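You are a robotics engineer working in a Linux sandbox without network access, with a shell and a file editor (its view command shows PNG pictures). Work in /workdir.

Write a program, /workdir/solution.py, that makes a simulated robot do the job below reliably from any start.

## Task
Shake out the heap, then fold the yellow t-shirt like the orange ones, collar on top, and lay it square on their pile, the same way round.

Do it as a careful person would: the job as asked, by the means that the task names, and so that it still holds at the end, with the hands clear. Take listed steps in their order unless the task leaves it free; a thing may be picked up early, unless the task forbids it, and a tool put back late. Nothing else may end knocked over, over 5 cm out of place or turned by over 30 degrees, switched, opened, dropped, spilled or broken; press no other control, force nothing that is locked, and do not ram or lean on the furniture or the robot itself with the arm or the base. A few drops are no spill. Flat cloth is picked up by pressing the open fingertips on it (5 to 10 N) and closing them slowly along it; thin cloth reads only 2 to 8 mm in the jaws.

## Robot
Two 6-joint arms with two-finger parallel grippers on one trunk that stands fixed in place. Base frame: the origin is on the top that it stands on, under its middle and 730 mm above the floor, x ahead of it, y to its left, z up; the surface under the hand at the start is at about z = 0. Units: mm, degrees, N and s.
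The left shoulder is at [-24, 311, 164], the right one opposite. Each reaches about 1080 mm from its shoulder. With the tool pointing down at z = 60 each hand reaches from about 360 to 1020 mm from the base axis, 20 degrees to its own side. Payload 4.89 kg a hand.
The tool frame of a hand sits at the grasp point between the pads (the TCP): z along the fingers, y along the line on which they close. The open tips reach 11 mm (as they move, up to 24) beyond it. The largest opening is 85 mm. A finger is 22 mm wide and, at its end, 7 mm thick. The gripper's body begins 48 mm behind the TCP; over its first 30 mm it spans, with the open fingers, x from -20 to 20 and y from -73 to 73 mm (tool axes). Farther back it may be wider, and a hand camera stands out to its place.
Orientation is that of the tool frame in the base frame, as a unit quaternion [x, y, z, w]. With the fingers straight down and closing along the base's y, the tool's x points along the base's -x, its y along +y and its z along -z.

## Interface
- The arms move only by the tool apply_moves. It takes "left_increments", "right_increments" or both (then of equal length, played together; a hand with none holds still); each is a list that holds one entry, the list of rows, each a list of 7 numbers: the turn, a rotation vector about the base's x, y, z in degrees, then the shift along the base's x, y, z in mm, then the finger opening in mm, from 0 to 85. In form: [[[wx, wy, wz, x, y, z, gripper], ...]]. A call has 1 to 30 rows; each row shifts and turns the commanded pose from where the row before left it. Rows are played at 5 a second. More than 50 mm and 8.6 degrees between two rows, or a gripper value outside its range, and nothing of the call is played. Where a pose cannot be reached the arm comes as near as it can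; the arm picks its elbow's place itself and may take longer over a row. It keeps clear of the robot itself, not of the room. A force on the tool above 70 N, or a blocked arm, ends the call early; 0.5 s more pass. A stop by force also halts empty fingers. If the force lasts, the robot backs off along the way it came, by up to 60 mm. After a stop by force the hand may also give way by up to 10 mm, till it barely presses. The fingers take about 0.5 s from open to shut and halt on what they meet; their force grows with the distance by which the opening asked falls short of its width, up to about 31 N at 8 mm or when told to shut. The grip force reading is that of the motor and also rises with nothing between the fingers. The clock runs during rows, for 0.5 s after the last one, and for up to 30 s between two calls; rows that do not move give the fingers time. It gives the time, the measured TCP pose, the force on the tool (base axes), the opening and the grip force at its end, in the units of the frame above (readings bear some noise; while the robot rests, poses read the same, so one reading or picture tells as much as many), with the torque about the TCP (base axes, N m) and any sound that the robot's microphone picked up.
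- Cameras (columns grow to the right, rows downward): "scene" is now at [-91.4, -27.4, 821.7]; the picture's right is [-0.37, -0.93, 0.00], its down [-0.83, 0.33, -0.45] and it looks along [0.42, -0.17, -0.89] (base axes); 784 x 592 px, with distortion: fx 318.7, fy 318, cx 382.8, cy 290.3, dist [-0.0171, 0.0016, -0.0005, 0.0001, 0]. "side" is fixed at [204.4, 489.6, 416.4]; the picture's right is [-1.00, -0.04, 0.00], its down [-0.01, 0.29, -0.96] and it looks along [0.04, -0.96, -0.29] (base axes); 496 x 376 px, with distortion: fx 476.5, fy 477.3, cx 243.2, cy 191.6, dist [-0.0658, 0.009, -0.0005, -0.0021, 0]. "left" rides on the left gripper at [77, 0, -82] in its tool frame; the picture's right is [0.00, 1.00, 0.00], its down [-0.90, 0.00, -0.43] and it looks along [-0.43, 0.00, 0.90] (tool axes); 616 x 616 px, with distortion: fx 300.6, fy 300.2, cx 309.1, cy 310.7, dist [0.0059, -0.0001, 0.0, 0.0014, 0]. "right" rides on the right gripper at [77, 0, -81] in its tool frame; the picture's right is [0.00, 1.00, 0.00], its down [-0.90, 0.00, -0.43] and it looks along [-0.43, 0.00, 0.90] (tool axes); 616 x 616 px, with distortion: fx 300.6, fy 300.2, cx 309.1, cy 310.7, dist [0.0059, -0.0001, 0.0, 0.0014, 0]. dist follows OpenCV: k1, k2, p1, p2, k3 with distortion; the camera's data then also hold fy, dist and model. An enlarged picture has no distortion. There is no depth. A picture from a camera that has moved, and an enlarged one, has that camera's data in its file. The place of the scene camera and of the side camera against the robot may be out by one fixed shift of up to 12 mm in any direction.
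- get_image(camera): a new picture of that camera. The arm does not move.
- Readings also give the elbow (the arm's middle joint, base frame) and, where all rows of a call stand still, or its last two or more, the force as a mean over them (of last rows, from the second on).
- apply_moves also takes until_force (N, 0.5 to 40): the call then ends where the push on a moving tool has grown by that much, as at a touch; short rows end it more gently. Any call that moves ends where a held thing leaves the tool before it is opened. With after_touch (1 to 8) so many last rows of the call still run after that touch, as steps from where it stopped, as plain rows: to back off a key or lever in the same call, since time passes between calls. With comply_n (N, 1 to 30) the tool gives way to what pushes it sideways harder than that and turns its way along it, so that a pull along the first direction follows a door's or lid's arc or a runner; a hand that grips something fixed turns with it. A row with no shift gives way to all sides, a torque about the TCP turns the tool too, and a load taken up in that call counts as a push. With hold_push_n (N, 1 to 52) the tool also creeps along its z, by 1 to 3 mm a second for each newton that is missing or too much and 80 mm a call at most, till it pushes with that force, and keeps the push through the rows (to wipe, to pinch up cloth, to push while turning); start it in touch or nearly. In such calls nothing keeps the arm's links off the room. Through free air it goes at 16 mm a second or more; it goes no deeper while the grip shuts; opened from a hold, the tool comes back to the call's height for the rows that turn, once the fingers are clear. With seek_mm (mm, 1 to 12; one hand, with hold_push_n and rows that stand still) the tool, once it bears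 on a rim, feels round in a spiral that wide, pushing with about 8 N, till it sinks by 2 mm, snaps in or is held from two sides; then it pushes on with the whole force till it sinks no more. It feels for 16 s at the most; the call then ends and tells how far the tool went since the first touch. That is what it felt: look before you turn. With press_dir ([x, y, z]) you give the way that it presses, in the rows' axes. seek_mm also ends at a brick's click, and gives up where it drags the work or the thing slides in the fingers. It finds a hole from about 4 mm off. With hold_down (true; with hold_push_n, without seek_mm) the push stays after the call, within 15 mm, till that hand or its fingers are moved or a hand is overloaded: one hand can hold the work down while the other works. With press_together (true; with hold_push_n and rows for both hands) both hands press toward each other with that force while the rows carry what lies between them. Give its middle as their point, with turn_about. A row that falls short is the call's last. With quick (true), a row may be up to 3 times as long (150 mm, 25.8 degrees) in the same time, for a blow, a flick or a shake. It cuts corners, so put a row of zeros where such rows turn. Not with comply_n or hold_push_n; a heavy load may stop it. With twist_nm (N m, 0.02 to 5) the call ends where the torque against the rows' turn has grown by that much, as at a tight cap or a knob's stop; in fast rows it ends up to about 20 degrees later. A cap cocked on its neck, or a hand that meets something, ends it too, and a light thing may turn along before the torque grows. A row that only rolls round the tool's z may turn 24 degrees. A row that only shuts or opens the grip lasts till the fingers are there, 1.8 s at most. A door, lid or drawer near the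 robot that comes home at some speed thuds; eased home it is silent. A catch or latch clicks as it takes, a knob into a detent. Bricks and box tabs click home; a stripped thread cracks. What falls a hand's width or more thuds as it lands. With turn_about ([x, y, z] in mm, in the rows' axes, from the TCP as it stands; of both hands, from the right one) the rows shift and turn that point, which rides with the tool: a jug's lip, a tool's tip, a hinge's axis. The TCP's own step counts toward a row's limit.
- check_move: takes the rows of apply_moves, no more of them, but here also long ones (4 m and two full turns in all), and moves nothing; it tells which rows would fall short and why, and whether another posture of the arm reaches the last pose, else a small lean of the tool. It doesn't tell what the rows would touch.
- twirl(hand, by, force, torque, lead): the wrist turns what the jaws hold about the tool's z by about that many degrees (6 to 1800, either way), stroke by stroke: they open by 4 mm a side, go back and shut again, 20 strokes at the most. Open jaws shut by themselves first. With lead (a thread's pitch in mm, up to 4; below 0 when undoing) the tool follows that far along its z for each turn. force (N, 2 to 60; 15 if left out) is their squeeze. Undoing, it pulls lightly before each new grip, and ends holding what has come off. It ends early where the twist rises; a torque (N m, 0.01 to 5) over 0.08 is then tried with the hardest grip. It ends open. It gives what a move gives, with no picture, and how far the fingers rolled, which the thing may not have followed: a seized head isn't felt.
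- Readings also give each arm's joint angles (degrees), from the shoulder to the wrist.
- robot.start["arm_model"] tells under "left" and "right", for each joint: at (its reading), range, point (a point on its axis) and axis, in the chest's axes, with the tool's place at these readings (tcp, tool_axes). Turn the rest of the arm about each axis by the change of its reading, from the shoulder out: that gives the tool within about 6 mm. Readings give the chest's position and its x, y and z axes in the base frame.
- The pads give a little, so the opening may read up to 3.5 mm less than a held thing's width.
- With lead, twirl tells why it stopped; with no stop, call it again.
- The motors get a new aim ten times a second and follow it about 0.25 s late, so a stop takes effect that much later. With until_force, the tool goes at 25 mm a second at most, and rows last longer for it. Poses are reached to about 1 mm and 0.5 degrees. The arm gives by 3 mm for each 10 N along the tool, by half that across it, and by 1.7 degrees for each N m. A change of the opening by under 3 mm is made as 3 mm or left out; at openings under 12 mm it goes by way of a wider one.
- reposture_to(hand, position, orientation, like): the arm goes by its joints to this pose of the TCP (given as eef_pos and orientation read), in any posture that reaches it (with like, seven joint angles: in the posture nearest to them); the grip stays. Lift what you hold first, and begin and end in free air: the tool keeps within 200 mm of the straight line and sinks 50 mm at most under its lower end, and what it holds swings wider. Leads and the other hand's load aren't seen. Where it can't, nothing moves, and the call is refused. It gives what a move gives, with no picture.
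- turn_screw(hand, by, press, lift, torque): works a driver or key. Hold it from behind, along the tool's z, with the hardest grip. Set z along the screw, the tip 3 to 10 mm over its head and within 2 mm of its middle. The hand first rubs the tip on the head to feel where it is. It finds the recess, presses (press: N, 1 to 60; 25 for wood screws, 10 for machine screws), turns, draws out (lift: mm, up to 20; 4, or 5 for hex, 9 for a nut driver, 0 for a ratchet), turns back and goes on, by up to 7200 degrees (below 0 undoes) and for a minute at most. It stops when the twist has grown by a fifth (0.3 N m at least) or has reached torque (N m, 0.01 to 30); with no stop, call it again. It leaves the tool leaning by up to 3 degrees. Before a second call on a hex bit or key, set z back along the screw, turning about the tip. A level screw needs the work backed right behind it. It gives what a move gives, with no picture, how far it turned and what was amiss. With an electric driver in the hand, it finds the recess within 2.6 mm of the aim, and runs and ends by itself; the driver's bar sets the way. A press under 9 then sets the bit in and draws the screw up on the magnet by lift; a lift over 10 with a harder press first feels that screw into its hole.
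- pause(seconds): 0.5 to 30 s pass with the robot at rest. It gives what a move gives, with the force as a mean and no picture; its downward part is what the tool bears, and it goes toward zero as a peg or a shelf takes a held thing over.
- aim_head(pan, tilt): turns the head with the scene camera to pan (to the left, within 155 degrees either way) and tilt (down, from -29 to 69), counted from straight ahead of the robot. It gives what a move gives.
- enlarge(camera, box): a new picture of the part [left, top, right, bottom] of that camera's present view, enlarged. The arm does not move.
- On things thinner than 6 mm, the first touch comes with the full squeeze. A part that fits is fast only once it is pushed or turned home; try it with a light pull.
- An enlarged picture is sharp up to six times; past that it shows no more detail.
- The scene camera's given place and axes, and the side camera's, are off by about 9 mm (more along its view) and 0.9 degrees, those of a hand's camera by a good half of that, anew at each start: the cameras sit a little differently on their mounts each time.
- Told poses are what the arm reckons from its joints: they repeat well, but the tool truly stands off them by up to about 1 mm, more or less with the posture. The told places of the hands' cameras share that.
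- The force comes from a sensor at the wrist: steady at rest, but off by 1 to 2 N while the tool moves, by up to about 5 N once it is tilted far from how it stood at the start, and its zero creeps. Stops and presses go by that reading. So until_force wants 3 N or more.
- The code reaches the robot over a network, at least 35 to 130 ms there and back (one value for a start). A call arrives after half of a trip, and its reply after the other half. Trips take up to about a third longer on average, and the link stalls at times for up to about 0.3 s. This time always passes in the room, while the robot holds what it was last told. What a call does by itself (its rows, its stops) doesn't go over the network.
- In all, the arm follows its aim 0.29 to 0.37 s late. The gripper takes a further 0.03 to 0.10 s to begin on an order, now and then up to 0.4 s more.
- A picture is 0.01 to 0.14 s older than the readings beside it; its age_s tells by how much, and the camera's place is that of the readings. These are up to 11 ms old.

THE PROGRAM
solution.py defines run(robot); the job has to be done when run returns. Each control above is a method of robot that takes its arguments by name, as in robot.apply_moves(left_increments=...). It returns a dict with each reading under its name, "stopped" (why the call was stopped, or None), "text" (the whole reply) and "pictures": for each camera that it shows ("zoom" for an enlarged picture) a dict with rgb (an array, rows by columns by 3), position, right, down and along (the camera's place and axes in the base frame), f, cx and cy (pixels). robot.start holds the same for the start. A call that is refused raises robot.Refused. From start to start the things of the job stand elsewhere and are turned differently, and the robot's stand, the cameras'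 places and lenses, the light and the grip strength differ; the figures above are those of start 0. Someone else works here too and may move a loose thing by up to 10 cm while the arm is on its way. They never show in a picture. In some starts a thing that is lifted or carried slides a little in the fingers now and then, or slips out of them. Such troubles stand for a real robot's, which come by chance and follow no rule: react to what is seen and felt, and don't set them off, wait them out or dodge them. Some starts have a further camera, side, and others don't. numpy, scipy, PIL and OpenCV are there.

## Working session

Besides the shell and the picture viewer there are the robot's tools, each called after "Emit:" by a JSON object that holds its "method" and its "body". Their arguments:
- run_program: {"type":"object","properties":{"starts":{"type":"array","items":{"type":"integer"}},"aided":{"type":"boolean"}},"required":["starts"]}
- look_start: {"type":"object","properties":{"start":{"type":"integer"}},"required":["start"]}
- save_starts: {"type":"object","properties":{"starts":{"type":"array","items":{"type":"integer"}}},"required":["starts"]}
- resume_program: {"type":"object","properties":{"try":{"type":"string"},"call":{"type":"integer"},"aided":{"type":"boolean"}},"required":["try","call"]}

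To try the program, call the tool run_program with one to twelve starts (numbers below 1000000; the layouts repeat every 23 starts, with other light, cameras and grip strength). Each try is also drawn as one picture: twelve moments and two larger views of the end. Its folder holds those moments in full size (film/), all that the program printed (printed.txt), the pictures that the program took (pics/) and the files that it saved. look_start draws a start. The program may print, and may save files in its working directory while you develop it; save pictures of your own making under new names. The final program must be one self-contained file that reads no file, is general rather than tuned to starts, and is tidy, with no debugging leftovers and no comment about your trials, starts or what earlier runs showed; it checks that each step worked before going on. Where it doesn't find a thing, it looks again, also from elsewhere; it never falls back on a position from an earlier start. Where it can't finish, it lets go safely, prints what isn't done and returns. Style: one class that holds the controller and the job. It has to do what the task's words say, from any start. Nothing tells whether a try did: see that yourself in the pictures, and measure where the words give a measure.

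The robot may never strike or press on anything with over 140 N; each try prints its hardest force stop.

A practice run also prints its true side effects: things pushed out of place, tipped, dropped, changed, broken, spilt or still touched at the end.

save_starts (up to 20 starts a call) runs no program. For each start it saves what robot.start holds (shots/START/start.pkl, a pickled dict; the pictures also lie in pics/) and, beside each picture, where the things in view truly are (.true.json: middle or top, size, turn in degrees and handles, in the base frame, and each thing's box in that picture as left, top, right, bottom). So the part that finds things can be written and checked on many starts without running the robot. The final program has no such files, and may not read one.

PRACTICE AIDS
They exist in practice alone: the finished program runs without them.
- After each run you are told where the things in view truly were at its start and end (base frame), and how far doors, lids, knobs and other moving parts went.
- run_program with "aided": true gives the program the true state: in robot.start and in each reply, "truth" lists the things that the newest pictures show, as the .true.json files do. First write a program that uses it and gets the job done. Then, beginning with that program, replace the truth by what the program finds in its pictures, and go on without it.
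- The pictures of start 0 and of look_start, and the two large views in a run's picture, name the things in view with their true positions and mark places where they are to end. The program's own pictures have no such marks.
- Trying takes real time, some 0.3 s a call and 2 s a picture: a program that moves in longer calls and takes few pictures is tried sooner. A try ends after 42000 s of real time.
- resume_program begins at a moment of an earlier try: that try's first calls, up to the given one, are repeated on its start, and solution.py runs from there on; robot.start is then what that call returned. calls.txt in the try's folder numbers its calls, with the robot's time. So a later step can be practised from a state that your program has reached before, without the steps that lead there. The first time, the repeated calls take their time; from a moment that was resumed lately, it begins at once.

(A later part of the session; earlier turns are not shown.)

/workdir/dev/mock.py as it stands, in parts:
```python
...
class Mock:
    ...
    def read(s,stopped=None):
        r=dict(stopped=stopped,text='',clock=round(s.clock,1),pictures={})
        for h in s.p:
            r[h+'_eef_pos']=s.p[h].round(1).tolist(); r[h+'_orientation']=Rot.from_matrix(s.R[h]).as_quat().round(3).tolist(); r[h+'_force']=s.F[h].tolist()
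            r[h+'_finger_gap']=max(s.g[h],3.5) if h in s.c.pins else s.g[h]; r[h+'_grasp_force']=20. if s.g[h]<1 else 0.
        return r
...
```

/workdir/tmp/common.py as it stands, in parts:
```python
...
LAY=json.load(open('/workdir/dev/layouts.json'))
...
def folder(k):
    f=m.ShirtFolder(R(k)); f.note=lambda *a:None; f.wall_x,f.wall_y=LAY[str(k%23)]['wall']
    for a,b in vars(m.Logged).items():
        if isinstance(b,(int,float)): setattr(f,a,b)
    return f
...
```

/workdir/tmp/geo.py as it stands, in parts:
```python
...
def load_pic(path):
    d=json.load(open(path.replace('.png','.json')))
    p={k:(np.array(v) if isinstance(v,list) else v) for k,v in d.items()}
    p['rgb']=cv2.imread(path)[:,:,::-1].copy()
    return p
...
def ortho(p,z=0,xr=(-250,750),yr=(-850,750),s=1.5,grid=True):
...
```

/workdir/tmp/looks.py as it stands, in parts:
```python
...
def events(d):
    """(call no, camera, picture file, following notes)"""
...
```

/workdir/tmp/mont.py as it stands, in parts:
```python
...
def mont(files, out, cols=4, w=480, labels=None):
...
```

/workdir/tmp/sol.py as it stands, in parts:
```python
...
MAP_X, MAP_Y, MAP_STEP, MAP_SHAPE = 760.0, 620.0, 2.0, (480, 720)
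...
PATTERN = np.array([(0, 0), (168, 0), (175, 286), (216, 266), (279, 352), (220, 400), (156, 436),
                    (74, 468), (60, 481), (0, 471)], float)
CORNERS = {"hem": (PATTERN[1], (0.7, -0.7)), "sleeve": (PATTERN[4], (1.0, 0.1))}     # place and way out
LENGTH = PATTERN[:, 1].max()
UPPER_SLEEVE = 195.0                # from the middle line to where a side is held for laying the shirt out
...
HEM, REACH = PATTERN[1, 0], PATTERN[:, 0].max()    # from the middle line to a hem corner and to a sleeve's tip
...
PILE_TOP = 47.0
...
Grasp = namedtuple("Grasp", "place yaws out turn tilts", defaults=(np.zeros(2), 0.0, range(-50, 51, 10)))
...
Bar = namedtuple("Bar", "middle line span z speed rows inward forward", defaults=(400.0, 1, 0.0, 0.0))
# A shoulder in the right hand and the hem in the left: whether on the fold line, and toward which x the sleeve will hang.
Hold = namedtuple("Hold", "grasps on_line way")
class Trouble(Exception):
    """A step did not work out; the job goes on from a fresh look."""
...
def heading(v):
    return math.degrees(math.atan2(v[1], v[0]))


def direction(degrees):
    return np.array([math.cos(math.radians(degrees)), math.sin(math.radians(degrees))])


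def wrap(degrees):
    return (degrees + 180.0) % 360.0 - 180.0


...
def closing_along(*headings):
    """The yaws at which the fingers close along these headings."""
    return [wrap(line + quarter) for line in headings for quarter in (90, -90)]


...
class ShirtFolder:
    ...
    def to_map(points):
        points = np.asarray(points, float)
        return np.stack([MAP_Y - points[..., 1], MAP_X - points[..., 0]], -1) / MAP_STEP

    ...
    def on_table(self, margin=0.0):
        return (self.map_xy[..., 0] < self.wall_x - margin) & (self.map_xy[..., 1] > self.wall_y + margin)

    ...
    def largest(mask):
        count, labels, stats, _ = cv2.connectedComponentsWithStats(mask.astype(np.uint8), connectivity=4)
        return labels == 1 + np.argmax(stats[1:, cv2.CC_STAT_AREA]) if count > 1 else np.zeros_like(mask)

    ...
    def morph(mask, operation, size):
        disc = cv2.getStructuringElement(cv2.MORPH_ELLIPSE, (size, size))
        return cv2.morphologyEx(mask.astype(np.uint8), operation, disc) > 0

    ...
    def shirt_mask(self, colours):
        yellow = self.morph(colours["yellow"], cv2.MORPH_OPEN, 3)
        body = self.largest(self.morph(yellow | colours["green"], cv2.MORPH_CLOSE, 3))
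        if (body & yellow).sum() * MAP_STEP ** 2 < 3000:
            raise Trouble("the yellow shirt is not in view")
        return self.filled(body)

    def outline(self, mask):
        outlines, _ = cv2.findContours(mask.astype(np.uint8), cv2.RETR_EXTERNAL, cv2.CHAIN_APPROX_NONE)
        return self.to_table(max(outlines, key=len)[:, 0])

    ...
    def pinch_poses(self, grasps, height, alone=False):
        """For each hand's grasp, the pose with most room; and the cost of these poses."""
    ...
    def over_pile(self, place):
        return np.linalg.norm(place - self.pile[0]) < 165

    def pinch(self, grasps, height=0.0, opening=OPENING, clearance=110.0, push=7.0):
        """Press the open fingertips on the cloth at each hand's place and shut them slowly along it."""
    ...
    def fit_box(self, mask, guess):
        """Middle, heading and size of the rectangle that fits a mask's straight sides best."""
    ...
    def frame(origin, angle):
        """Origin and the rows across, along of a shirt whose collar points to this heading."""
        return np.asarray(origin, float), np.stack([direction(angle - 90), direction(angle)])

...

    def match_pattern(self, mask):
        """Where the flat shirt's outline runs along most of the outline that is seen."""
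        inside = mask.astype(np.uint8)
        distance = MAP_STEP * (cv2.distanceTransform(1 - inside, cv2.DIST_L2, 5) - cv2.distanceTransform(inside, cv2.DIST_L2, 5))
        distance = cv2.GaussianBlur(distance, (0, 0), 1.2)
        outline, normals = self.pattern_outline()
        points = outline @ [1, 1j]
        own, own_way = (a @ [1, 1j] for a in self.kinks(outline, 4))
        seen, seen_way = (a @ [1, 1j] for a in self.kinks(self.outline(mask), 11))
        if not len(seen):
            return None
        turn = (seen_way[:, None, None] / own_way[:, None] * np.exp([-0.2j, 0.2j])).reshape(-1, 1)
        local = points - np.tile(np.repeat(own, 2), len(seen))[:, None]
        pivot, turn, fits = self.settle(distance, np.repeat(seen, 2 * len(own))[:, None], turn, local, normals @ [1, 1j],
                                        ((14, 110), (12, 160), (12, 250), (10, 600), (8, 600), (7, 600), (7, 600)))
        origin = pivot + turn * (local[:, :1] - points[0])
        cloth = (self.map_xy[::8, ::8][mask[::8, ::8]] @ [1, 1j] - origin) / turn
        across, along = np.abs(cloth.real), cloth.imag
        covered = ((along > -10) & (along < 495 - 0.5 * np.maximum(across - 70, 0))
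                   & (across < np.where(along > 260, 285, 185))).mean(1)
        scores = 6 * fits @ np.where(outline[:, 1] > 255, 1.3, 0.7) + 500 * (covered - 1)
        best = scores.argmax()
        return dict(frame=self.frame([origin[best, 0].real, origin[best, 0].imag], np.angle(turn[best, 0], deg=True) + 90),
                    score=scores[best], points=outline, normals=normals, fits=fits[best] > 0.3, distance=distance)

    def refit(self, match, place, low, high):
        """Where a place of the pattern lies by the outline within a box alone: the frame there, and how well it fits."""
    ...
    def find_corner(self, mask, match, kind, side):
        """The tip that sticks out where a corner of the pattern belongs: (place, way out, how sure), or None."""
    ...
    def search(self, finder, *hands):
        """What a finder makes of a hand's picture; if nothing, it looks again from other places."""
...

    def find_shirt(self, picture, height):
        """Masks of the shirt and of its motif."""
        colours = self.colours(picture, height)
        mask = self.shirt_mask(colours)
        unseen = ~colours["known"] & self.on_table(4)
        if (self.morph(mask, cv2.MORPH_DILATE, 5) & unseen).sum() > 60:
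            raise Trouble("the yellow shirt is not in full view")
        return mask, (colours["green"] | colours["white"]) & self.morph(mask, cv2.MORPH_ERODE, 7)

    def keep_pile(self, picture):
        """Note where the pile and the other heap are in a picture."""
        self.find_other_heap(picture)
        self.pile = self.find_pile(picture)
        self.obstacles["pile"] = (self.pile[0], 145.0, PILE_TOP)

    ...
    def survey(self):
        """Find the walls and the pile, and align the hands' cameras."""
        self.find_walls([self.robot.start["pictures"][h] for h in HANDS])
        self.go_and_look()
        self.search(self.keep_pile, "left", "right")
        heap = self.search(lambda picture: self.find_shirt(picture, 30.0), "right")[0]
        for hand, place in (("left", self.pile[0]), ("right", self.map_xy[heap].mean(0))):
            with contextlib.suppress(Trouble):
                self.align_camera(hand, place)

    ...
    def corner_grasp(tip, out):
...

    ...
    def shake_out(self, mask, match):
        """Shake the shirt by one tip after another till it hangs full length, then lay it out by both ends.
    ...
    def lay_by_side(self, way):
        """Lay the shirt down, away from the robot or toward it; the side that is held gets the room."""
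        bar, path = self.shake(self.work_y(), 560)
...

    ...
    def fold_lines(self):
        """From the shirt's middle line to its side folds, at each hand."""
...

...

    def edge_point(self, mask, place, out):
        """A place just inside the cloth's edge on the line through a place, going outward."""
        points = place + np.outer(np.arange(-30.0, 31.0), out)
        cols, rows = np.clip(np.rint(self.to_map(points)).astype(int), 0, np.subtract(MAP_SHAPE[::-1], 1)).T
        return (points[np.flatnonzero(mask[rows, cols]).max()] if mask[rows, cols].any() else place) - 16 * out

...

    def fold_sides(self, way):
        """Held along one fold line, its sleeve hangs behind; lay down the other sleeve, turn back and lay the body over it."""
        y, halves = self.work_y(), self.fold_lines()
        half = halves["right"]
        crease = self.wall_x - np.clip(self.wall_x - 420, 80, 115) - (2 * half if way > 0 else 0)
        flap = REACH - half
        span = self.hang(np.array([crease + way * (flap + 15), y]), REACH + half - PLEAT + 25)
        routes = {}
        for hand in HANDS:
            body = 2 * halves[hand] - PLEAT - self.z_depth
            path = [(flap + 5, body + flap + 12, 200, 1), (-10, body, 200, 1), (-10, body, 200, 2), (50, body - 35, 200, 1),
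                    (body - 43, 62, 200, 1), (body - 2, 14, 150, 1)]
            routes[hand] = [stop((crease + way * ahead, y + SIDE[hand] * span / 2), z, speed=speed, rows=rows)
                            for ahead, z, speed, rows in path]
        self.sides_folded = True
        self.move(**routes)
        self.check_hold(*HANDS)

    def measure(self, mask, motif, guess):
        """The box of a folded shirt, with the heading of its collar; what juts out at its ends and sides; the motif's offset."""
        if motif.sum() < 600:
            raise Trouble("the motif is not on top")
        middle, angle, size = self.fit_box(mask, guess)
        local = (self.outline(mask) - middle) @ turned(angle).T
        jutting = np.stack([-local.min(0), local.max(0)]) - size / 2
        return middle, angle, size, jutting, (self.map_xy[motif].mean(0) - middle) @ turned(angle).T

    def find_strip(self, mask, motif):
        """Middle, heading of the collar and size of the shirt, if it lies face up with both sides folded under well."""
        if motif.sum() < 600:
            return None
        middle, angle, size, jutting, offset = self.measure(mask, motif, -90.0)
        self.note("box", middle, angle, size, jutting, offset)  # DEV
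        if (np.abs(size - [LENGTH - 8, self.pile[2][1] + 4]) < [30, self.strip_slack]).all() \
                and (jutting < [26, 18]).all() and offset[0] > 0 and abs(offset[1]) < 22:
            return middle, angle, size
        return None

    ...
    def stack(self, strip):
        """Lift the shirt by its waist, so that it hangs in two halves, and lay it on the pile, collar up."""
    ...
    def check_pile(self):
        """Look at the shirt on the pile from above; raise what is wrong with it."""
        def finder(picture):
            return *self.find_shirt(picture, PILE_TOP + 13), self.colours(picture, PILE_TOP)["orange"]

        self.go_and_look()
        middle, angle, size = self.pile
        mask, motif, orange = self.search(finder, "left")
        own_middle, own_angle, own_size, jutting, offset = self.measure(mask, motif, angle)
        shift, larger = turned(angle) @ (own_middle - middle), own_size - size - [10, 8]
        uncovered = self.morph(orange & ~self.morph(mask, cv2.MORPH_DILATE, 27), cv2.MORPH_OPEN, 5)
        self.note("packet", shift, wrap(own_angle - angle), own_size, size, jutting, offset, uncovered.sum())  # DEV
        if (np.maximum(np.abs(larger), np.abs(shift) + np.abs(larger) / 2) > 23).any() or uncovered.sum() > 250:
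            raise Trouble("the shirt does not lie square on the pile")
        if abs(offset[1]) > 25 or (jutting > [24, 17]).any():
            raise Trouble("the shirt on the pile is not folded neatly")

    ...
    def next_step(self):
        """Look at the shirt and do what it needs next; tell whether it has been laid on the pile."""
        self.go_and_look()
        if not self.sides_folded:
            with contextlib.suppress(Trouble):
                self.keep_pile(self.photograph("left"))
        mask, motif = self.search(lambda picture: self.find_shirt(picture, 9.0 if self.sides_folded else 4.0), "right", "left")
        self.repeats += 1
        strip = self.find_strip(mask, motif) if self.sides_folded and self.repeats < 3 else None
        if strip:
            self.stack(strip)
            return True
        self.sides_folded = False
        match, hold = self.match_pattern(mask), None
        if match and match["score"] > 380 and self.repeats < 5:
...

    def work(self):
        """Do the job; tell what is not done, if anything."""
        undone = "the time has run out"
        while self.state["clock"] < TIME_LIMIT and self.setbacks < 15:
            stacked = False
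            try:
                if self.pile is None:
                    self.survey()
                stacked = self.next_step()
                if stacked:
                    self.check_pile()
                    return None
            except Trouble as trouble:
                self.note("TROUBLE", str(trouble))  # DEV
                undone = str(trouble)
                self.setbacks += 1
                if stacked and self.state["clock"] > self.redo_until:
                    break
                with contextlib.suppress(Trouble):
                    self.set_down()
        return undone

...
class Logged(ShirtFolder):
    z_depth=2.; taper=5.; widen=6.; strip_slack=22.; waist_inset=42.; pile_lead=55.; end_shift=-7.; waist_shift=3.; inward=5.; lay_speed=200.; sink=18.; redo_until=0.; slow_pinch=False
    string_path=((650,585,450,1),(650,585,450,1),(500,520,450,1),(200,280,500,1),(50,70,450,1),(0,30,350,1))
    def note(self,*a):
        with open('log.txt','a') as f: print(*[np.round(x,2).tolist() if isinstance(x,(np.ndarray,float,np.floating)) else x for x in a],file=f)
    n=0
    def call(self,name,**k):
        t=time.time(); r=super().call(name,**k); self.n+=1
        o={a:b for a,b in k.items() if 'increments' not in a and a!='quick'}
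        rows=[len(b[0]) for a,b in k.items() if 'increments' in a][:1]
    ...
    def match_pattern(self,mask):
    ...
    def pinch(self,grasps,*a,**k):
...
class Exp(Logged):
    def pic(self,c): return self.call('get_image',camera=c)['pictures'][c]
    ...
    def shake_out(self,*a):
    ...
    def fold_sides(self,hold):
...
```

View /workdir/tmp/m1.png

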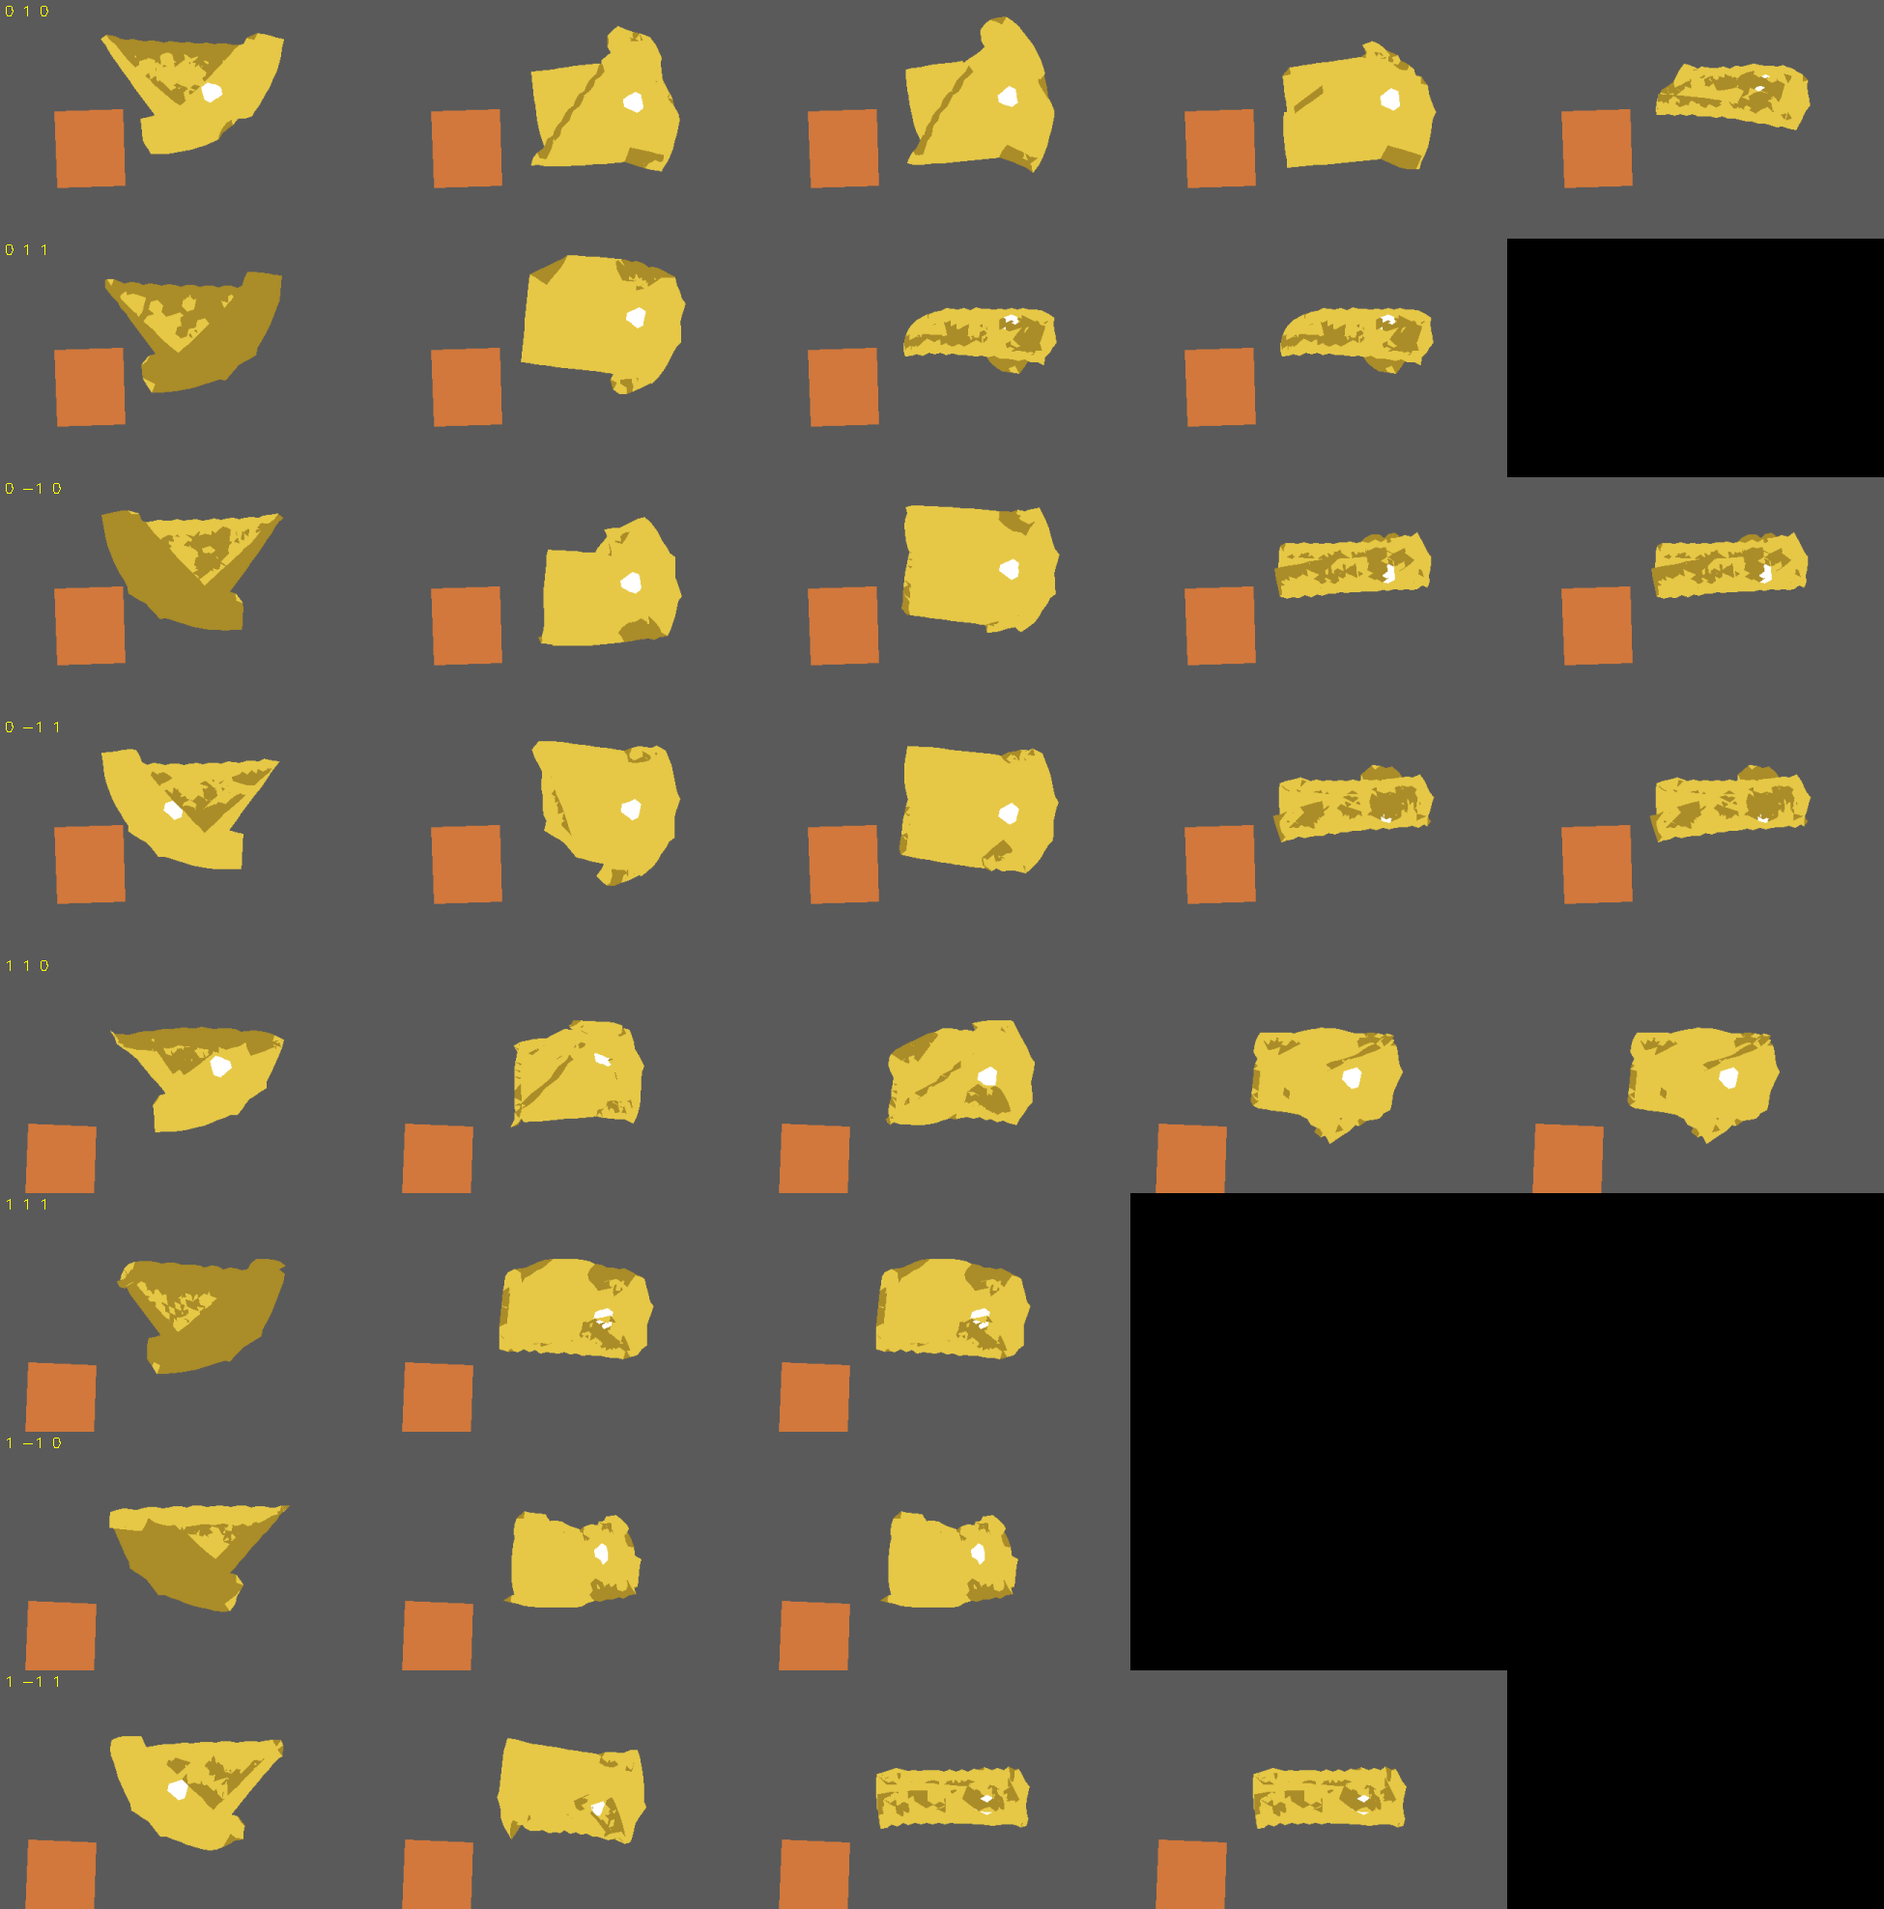

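```bash
cd /workdir; python3 - <<'E'
def sub(path, old, new):
    s=open(path).read(); assert s.count(old)==1,(path,old[:60],s.count(old)); open(path,'w').write(s.replace(old,new))
def between(path,a,b,new):
    s=open(path).read(); i=s.index(a); j=s.index(b,i); open(path,'w').write(s[:i]+new+s[j:])
H,C,J,M,L='dev/head.py','dev/ctl.py','dev/job.py','dev/match.py','dev/log.py'
sub(H,'''LENGTH = PATTERN''','''SUN, SUN_RADIUS = 340.0, 30.0       # the white disc of the motif, on the middle line
LENGTH = PATTERN''')
sub(H,'''# A shoulder in the right hand''','''# Masks of the shirt and of its motif in the top view, and the place of the motif's sun if all of it shows.
Shirt = namedtuple("Shirt", "mask motif sun")
# A shoulder in the right hand''')
between(J,'''    def find_shirt(self''','''    def keep_pile''','''    def find_shirt(self, picture, height):
        colours = self.colours(picture, height)
        mask = self.shirt_mask(colours)
        unseen = ~colours["known"] & self.on_table(4)
        if (self.morph(mask, cv2.MORPH_DILATE, 5) & unseen).sum() > 60:
            raise Trouble("the yellow shirt is not in full view")
        inside = self.morph(mask, cv2.MORPH_ERODE, 7)
        sun = self.map_xy[self.largest(colours["white"] & inside)]
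        self.note("sun", len(sun) * MAP_STEP ** 2 / (math.pi * SUN_RADIUS ** 2))  # DEV
        whole = len(sun) * MAP_STEP ** 2 > 0.6 * math.pi * SUN_RADIUS ** 2
        return Shirt(mask, (colours["green"] | colours["white"]) & inside, sun.mean(0) if whole else None)

''')
sub(J,'''self.find_shirt(picture, 30.0), "right")[0]''','''self.find_shirt(picture, 30.0), "right").mask''')
between(J,'''    def edge_point(''','''    def fold_sides(self''','''    def is_cloth(self, mask, points):
        cols, rows = np.clip(np.rint(self.to_map(points)).astype(int), 0, np.subtract(MAP_SHAPE[::-1], 1)).T
        return mask[rows, cols]

    def edge_point(self, mask, place, out):
        """A place just inside the cloth's edge on the line through a place, going outward; None if no edge is near."""
        points = place + np.outer(np.arange(-40.0, 26.0), out)
        cloth = self.is_cloth(mask, points)
        return points[np.flatnonzero(cloth).max()] - 16 * out if cloth[0] and not cloth[-1] else None

    def fold_grasps(self, shirt, match, side):
        """Grasps at the hem and the shoulder on one side's fold line and how sure they are, if that side lies open and face up."""
        if shirt.sun is None:
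            return None
        halves = self.fold_lines()
        (corner, local), fit = self.refit(match, np.array([side * HEM, 0.0]), (20 * side, -5), (180 * side, 130))
        middle_line = shirt.sun - corner + side * HEM * local[0]
        _, axes = self.frame(shirt.sun, heading(middle_line))
        above = np.interp(halves["right"], *PATTERN[7:3:-1].T) - SUN
        shoulder = self.edge_point(shirt.mask, shirt.sun + [side * halves["right"], above] @ axes, axes[1])
        hem = self.edge_point(shirt.mask, corner - side * (HEM - halves["left"]) * local[0], -local[1])
        self.note("fits", side, fit, np.linalg.norm(middle_line), wrap(heading(axes[1]) - heading(local[1])), shoulder, hem,  # DEV
                  None if shoulder is None else (shoulder - shirt.sun) @ axes[1] + 16 - above)  # DEV
        if shoulder is None or hem is None or fit < 0.55 or abs(np.linalg.norm(middle_line) - SUN) > 28:
            return None
        outside = shirt.sun + np.array([[side * (halves["right"] + 40), 62], [side * (halves["right"] + 55), 0]]) @ axes
        if axes[1] @ local[1] < 0.97 or abs(axes[0, 0]) < 0.85 or not self.is_cloth(shirt.mask, outside).all():
            return None
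        closings = closing_along(*(heading(axes[0]) + skew for skew in (0, -10, 10, -20, 20)))
        return Grasp(hem, closings), Grasp(shoulder, closings), fit + 2.5 + (shoulder - shirt.sun) @ axes[1] / 100

    def side_grasps(self, mask, match, side):
        """Grasps at the hem corner and the sleeve of one side and how sure they are, if both lie free."""
        corner, sleeve = (self.find_corner(mask, match, kind, side) for kind in ("hem", "sleeve"))
        if corner is None:
            return None
        place = np.array([side * UPPER_SLEEVE, np.interp(UPPER_SLEEVE, *PATTERN[7:3:-1].T)])
        (point, local), fit = self.refit(match, place, (40 * side, 300), (285 * side, 490))
        upper = self.edge_point(mask, point, local[1])
        if fit > 0.56 and upper is not None and (self.upper_hold or not sleeve):
            closings = closing_along(*(heading(local[0]) - 25 * side + skew for skew in (0, -25, 25, -50, 50, 90)))
            return self.corner_grasp(*corner[:2]), Grasp(upper, closings, local[1]), corner[2] + fit
        return sleeve and (self.corner_grasp(*corner[:2]), self.corner_grasp(*sleeve[:2]), corner[2] + sleeve[2])

    def side_hold(self, shirt, match):
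        """The best hold of one side of the shirt that the arms can take, if any."""
        best, most = None, 0.0
        for side, on_line in itertools.product((-1, 1), (True, False)):
            found = self.fold_grasps(shirt, match, side) if on_line else self.side_grasps(shirt.mask, match, side)
            if not found:
                continue
            hem, top, sure = found
            turn = wrap(90 - heading(hem.place - top.place))
            if abs(turn) > 145 or self.over_pile(hem.place) or self.over_pile(top.place):
                continue
            grasps = {"left": hem._replace(turn=turn), "right": top._replace(turn=turn)}
            merit = sure - self.pinch_poses(grasps, 0.0)[1] / 6000
            self.note("side", side, hem.place.round(), top.place.round(), on_line, sure, merit, turn)  # DEV
            if merit > most:
                outward = side * direction(heading(match["frame"][1][0]) + turn)
                best, most = Hold(grasps, on_line, 1 if outward[0] > 0 else -1), merit
        return best

''')
sub(J,'''    def measure(self, mask, motif, guess):''','''    def measure(self, shirt, guess):''')
sub(J,'''        if motif.sum() < 600:
            raise Trouble("the motif is not on top")
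        middle, angle, size = self.fit_box(mask, guess)
        local = (self.outline(mask) - middle)''','''        if shirt.motif.sum() < 600:
            raise Trouble("the motif is not on top")
        middle, angle, size = self.fit_box(shirt.mask, guess)
        local = (self.outline(shirt.mask) - middle)''')
sub(J,'(self.map_xy[motif].mean(0) - middle)','(self.map_xy[shirt.motif].mean(0) - middle)')
sub(J,'def find_strip(self, mask, motif):','def find_strip(self, shirt):')
sub(J,'''        if motif.sum() < 600:
            return None
        middle, angle, size, jutting, offset = self.measure(mask, motif, -90.0)''','''        if shirt.motif.sum() < 600:
            return None
        middle, angle, size, jutting, offset = self.measure(shirt, -90.0)''')
sub(J,'return *self.find_shirt(picture, PILE_TOP + 13), self','return self.find_shirt(picture, PILE_TOP + 13), self')
sub(J,'mask, motif, orange = self.search','shirt, orange = self.search')
sub(J,'self.measure(mask, motif, angle)','self.measure(shirt, angle)')
sub(J,'~self.morph(mask, cv2.MORPH_DILATE, 27)','~self.morph(shirt.mask, cv2.MORPH_DILATE, 27)')
between(J,'''        mask, motif = self.search(lambda''','''    def work(self):''','''        shirt = self.search(lambda picture: self.find_shirt(picture, 9.0 if self.sides_folded else 4.0), "right", "left")
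        self.repeats += 1
        strip = self.find_strip(shirt) if self.sides_folded and self.repeats < 3 else None
        if strip:
            self.stack(strip)
            return True
        self.sides_folded = False
        match = self.match_pattern(shirt)
        hold = self.side_hold(shirt, match) if match and match["score"] > 380 and self.repeats < 5 else None
        if hold is None:
            self.repeats = 0
            self.shake_out(shirt.mask, match)
            return False
        origin, axes = match["frame"]
        face_up = (np.linalg.norm(self.map_xy[shirt.motif] - origin - 325 * axes[1], axis=1) < 90).sum() > 25
        self.note("hold", hold[1:], face_up)  # DEV
        self.pinch(hold.grasps)
        if hold.on_line:
            self.fold_sides(hold.way)
            self.repeats = 0
        else:
            self.lay_by_side(hold.way if face_up else -hold.way)
        return False

''')
sub(M,'''    def match_pattern(self, mask):
        """Where the flat shirt's outline runs along most of the outline that is seen."""
        inside = mask.astype(np.uint8)''','''    def match_pattern(self, shirt):
        """Where the flat shirt's outline runs along most of the outline that is seen, and its sun lies on the one seen."""
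        mask = shirt.mask
        inside = mask.astype(np.uint8)''')
sub(M,'''        best = scores.argmax()
''','''        if shirt.sun is not None:
            scores += 250 * np.exp(-np.abs((shirt.sun @ [1, 1j] - origin) / turn - 1j * SUN)[:, 0] ** 2 / 50 ** 2)
        best = scores.argmax()
''')
sub(L,'slow_pinch=False','slow_pinch=False; upper_hold=True')
E
python3 dev/build.py tmp/sol.py head ctl survey match job log ids e8; cd tmp; cat > hold2.py <<'E'
from common import *
ims=[];lab=[]
for d in sorted(glob.glob('/workdir/runs/010_*')+glob.glob('/workdir/runs/017_*')):
    k=int(d.split('start')[1]); f=folder(k); L=LAY[str(k%23)]
    f.pile=(np.array(L['pile'][:2],float),0.,np.array([224.,200.])); f.obstacles['pile']=(f.pile[0],145.,47.)
    for e in events(d):
        n=' '.join(e['notes'])
        if e['file'] and e['t']>20 and re.search(r'match (\d+)',n):
            notes=[]; f.note=lambda *a: notes.append(' '.join(str(np.round(x,1).tolist() if isinstance(x,(np.ndarray,float,np.floating)) else x) for x in a))
            try: s=f.find_shirt(pic(e),4.)
            except m.Trouble as t: print(d[-11:],e['t'],t); continue
            mt=f.match_pattern(s)
            if not mt or mt['score']<380: continue
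            h=f.side_hold(s,mt)
            print(d[-11:],e['t'],round(mt['score']),*[x for x in notes if x.startswith(('sun','fits'))],sep=' | ')
            im=ortho(load_pic(e['file']),4,(130,680),(-680,150),1.6,False); P=lambda p:(int((150-p[1])/1.6),int((680-p[0])/1.6))
            if h:
                for hand,g in h.grasps.items(): cv2.circle(im,P(g.place),7,(0,0,255) if hand=='right' else (255,0,0),-1 if h.on_line else 2)
            ims.append(im); lab.append(f"{d[-11:]} {e['t']:.0f} M{mt['score']:.0f}")
mont(ims,'/workdir/tmp/m1.png',7,280,lab)
E
python3 hold2.py | cut -c1-200
```

```text
/010_start0 | 73.9 | 863 | sun 0.0
/010_start0 | 94.3 | 649 | sun 0.4
010_start10 | 73.6 | 848 | sun 0.0
010_start10 | 104.9 | 1134 | sun 0.7 | fits -1 0.30000001192092896 357.3 9.7 [346.4, -234.2] None -11.0 | fits 1 0.0 346.1 0.7 [478.5, -79.3] None -4.0
010_start10 | 123.6 | 1097 | sun 1.0 | fits -1 0.699999988079071 329.8 2.9 [199.9, -93.8] [269.8, -464.6] -31.0 | fits 1 0.8999999761581421 327.5 1.5 [413.8, -29.3] [440.2, -448.3] 7.0
010_start13 | 68.3 | 537 | sun 0.0
010_start13 | 85.4 | 684 | sun 0.2
010_start14 | 52.1 | 831 | sun 0.0
010_start14 | 73.0 | 600 | sun 0.5
010_start14 | 93.7 | 949 | sun 1.0 | fits -1 0.6000000238418579 349.4 4.7 None [262.9, -459.1] None | fits 1 0.800000011920929 346.5 0.1 [371.5, -5.3] [446.1, -426.9] -3.0
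010_start17 | 98.3 | 797 | sun 0.0
010_start17 | 122.9 | 653 | sun 0.3
010_start17 | 144.4 | 1042 | sun 1.0 | fits -1 0.800000011920929 345.9 0.2 [379.8, -451.1] [445.6, -25.0] 1.0 | fits 1 0.699999988079071 344.4 -4.9 None [270.6, -1.3] None
010_start19 | 93.3 | 579 | sun 0.0
010_start19 | 118.7 | 622 | sun 0.2
/010_start2 | 69.1 | 773 | sun 0.0
/010_start2 | 88.2 | 579 | sun 0.1
010_start20 | 81.6 | 1211 | sun 1.0 | fits -1 0.0 333.4 -0.5 [429.6, -447.5] None 8.0 | fits 1 0.5 337.3 -1.1 [295.1, -284.4] None 3.0
010_start20 | 99.5 | 1136 | sun 1.0 | fits -1 0.8999999761581421 334.3 1.3 [407.1, -446.8] [462.8, -26.9] 9.0 | fits 1 0.6000000238418579 337.3 0.9 [199.8, -410.2] [259.0, 9.1] 1.0
/010_start3 | 73.8 | 815 | sun 0.0
/010_start3 | 93.1 | 427 | sun 0.1
/010_start3 | 132.0 | 850 | sun 0.0
/010_start3 | 150.9 | 672 | sun 0.4
/010_start5 | 78.9 | 764 | sun 0.0
/010_start5 | 103.4 | 586 | sun 0.1
/010_start5 | 126.7 | 1123 | sun 0.9 | fits -1 0.800000011920929 341.9 -1.5 [394.5, -494.7] [455.4, -69.8] 2.0 | fits 1 0.800000011920929 344.9 -5.1 None [271.8, -45.8] None
/010_start6 | 70.8 | 741 | sun 0.0
/010_start6 | 94.9 | 556 | sun 0.1
/010_start6 | 118.2 | 997 | sun 1.0 | fits -1 0.800000011920929 343.1 2.5 [380.9, -447.0] [458.8, -31.0] -1.0 | fits 1 0.699999988079071 342.3 -3.0 None [271.7, 4.9] None
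/010_start6 | 139.6 | 992 | sun 1.0 | fits -1 0.800000011920929 347.3 1.8 [589.8, -426.9] [520.3, 10.2] 15.0 | fits 1 0.800000011920929 342.9 -0.5 [375.5, -439.1] [328.1, -25.2] -2.0
/010_start9 | 71.1 | 657 | sun 0.0
/010_start9 | 128.1 | 1024 | sun 1.0 | fits -1 0.6000000238418579 311.0 -10.5 [281.2, -219.4] [585.1, -495.1] 3.0 | fits 1 0.0 339.1 0.2 [427.1, -60.4] None 7.0
/010_start9 | 147.0 | 1080 | sun 1.0 | fits -1 0.800000011920929 336.0 -2.2 [193.3, -5.7] [252.8, -426.8] 3.0 | fits 1 0.8999999761581421 333.8 -1.9 [409.5, 18.6] [435.3, -398.6] 5.0
/017_start0 | 94.2 | 602 | sun 0.0
/017_start1 | 107.9 | 449 | sun 1.0 | fits -1 0.10000000149011612 305.4 -6.4 None None None | fits 1 0.0 335.6 0.4 [327.2, -75.2] None 4.0
017_start11 | 117.5 | 848 | sun 0.0
017_start11 | 153.7 | 1153 | sun 0.9 | fits -1 0.0 343.2 -0.9 [386.3, -517.8] None 1.0 | fits 1 0.6000000238418579 348.6 -8.2 [271.4, -354.3] None -12.0
017_start11 | 176.3 | 907 | sun 1.0 | fits -1 0.699999988079071 320.2 0.5 [392.7, -436.1] [393.6, -27.3] 6.0 | fits 1 0.6000000238418579 323.1 5.1 None [220.2, -6.8] None
017_start18 | 120.9 | 861 | sun 0.0
017_start18 | 140.9 | 484 | sun 0.1
/017_start2 | 88.5 | 703 | sun 0.0
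/017_start2 | 130.4 | 629 | sun 0.0
/017_start2 | 168.4 | 506 | sun 0.0
017_start20 | 133.7 | 661 | sun 0.0
017_start20 | 158.1 | 382 | sun 0.0
/017_start4 | 134.3 | 429 | sun 0.0
/017_start6 | 129.7 | 788 | sun 0.0
/017_start6 | 151.8 | 638 | sun 0.4
```

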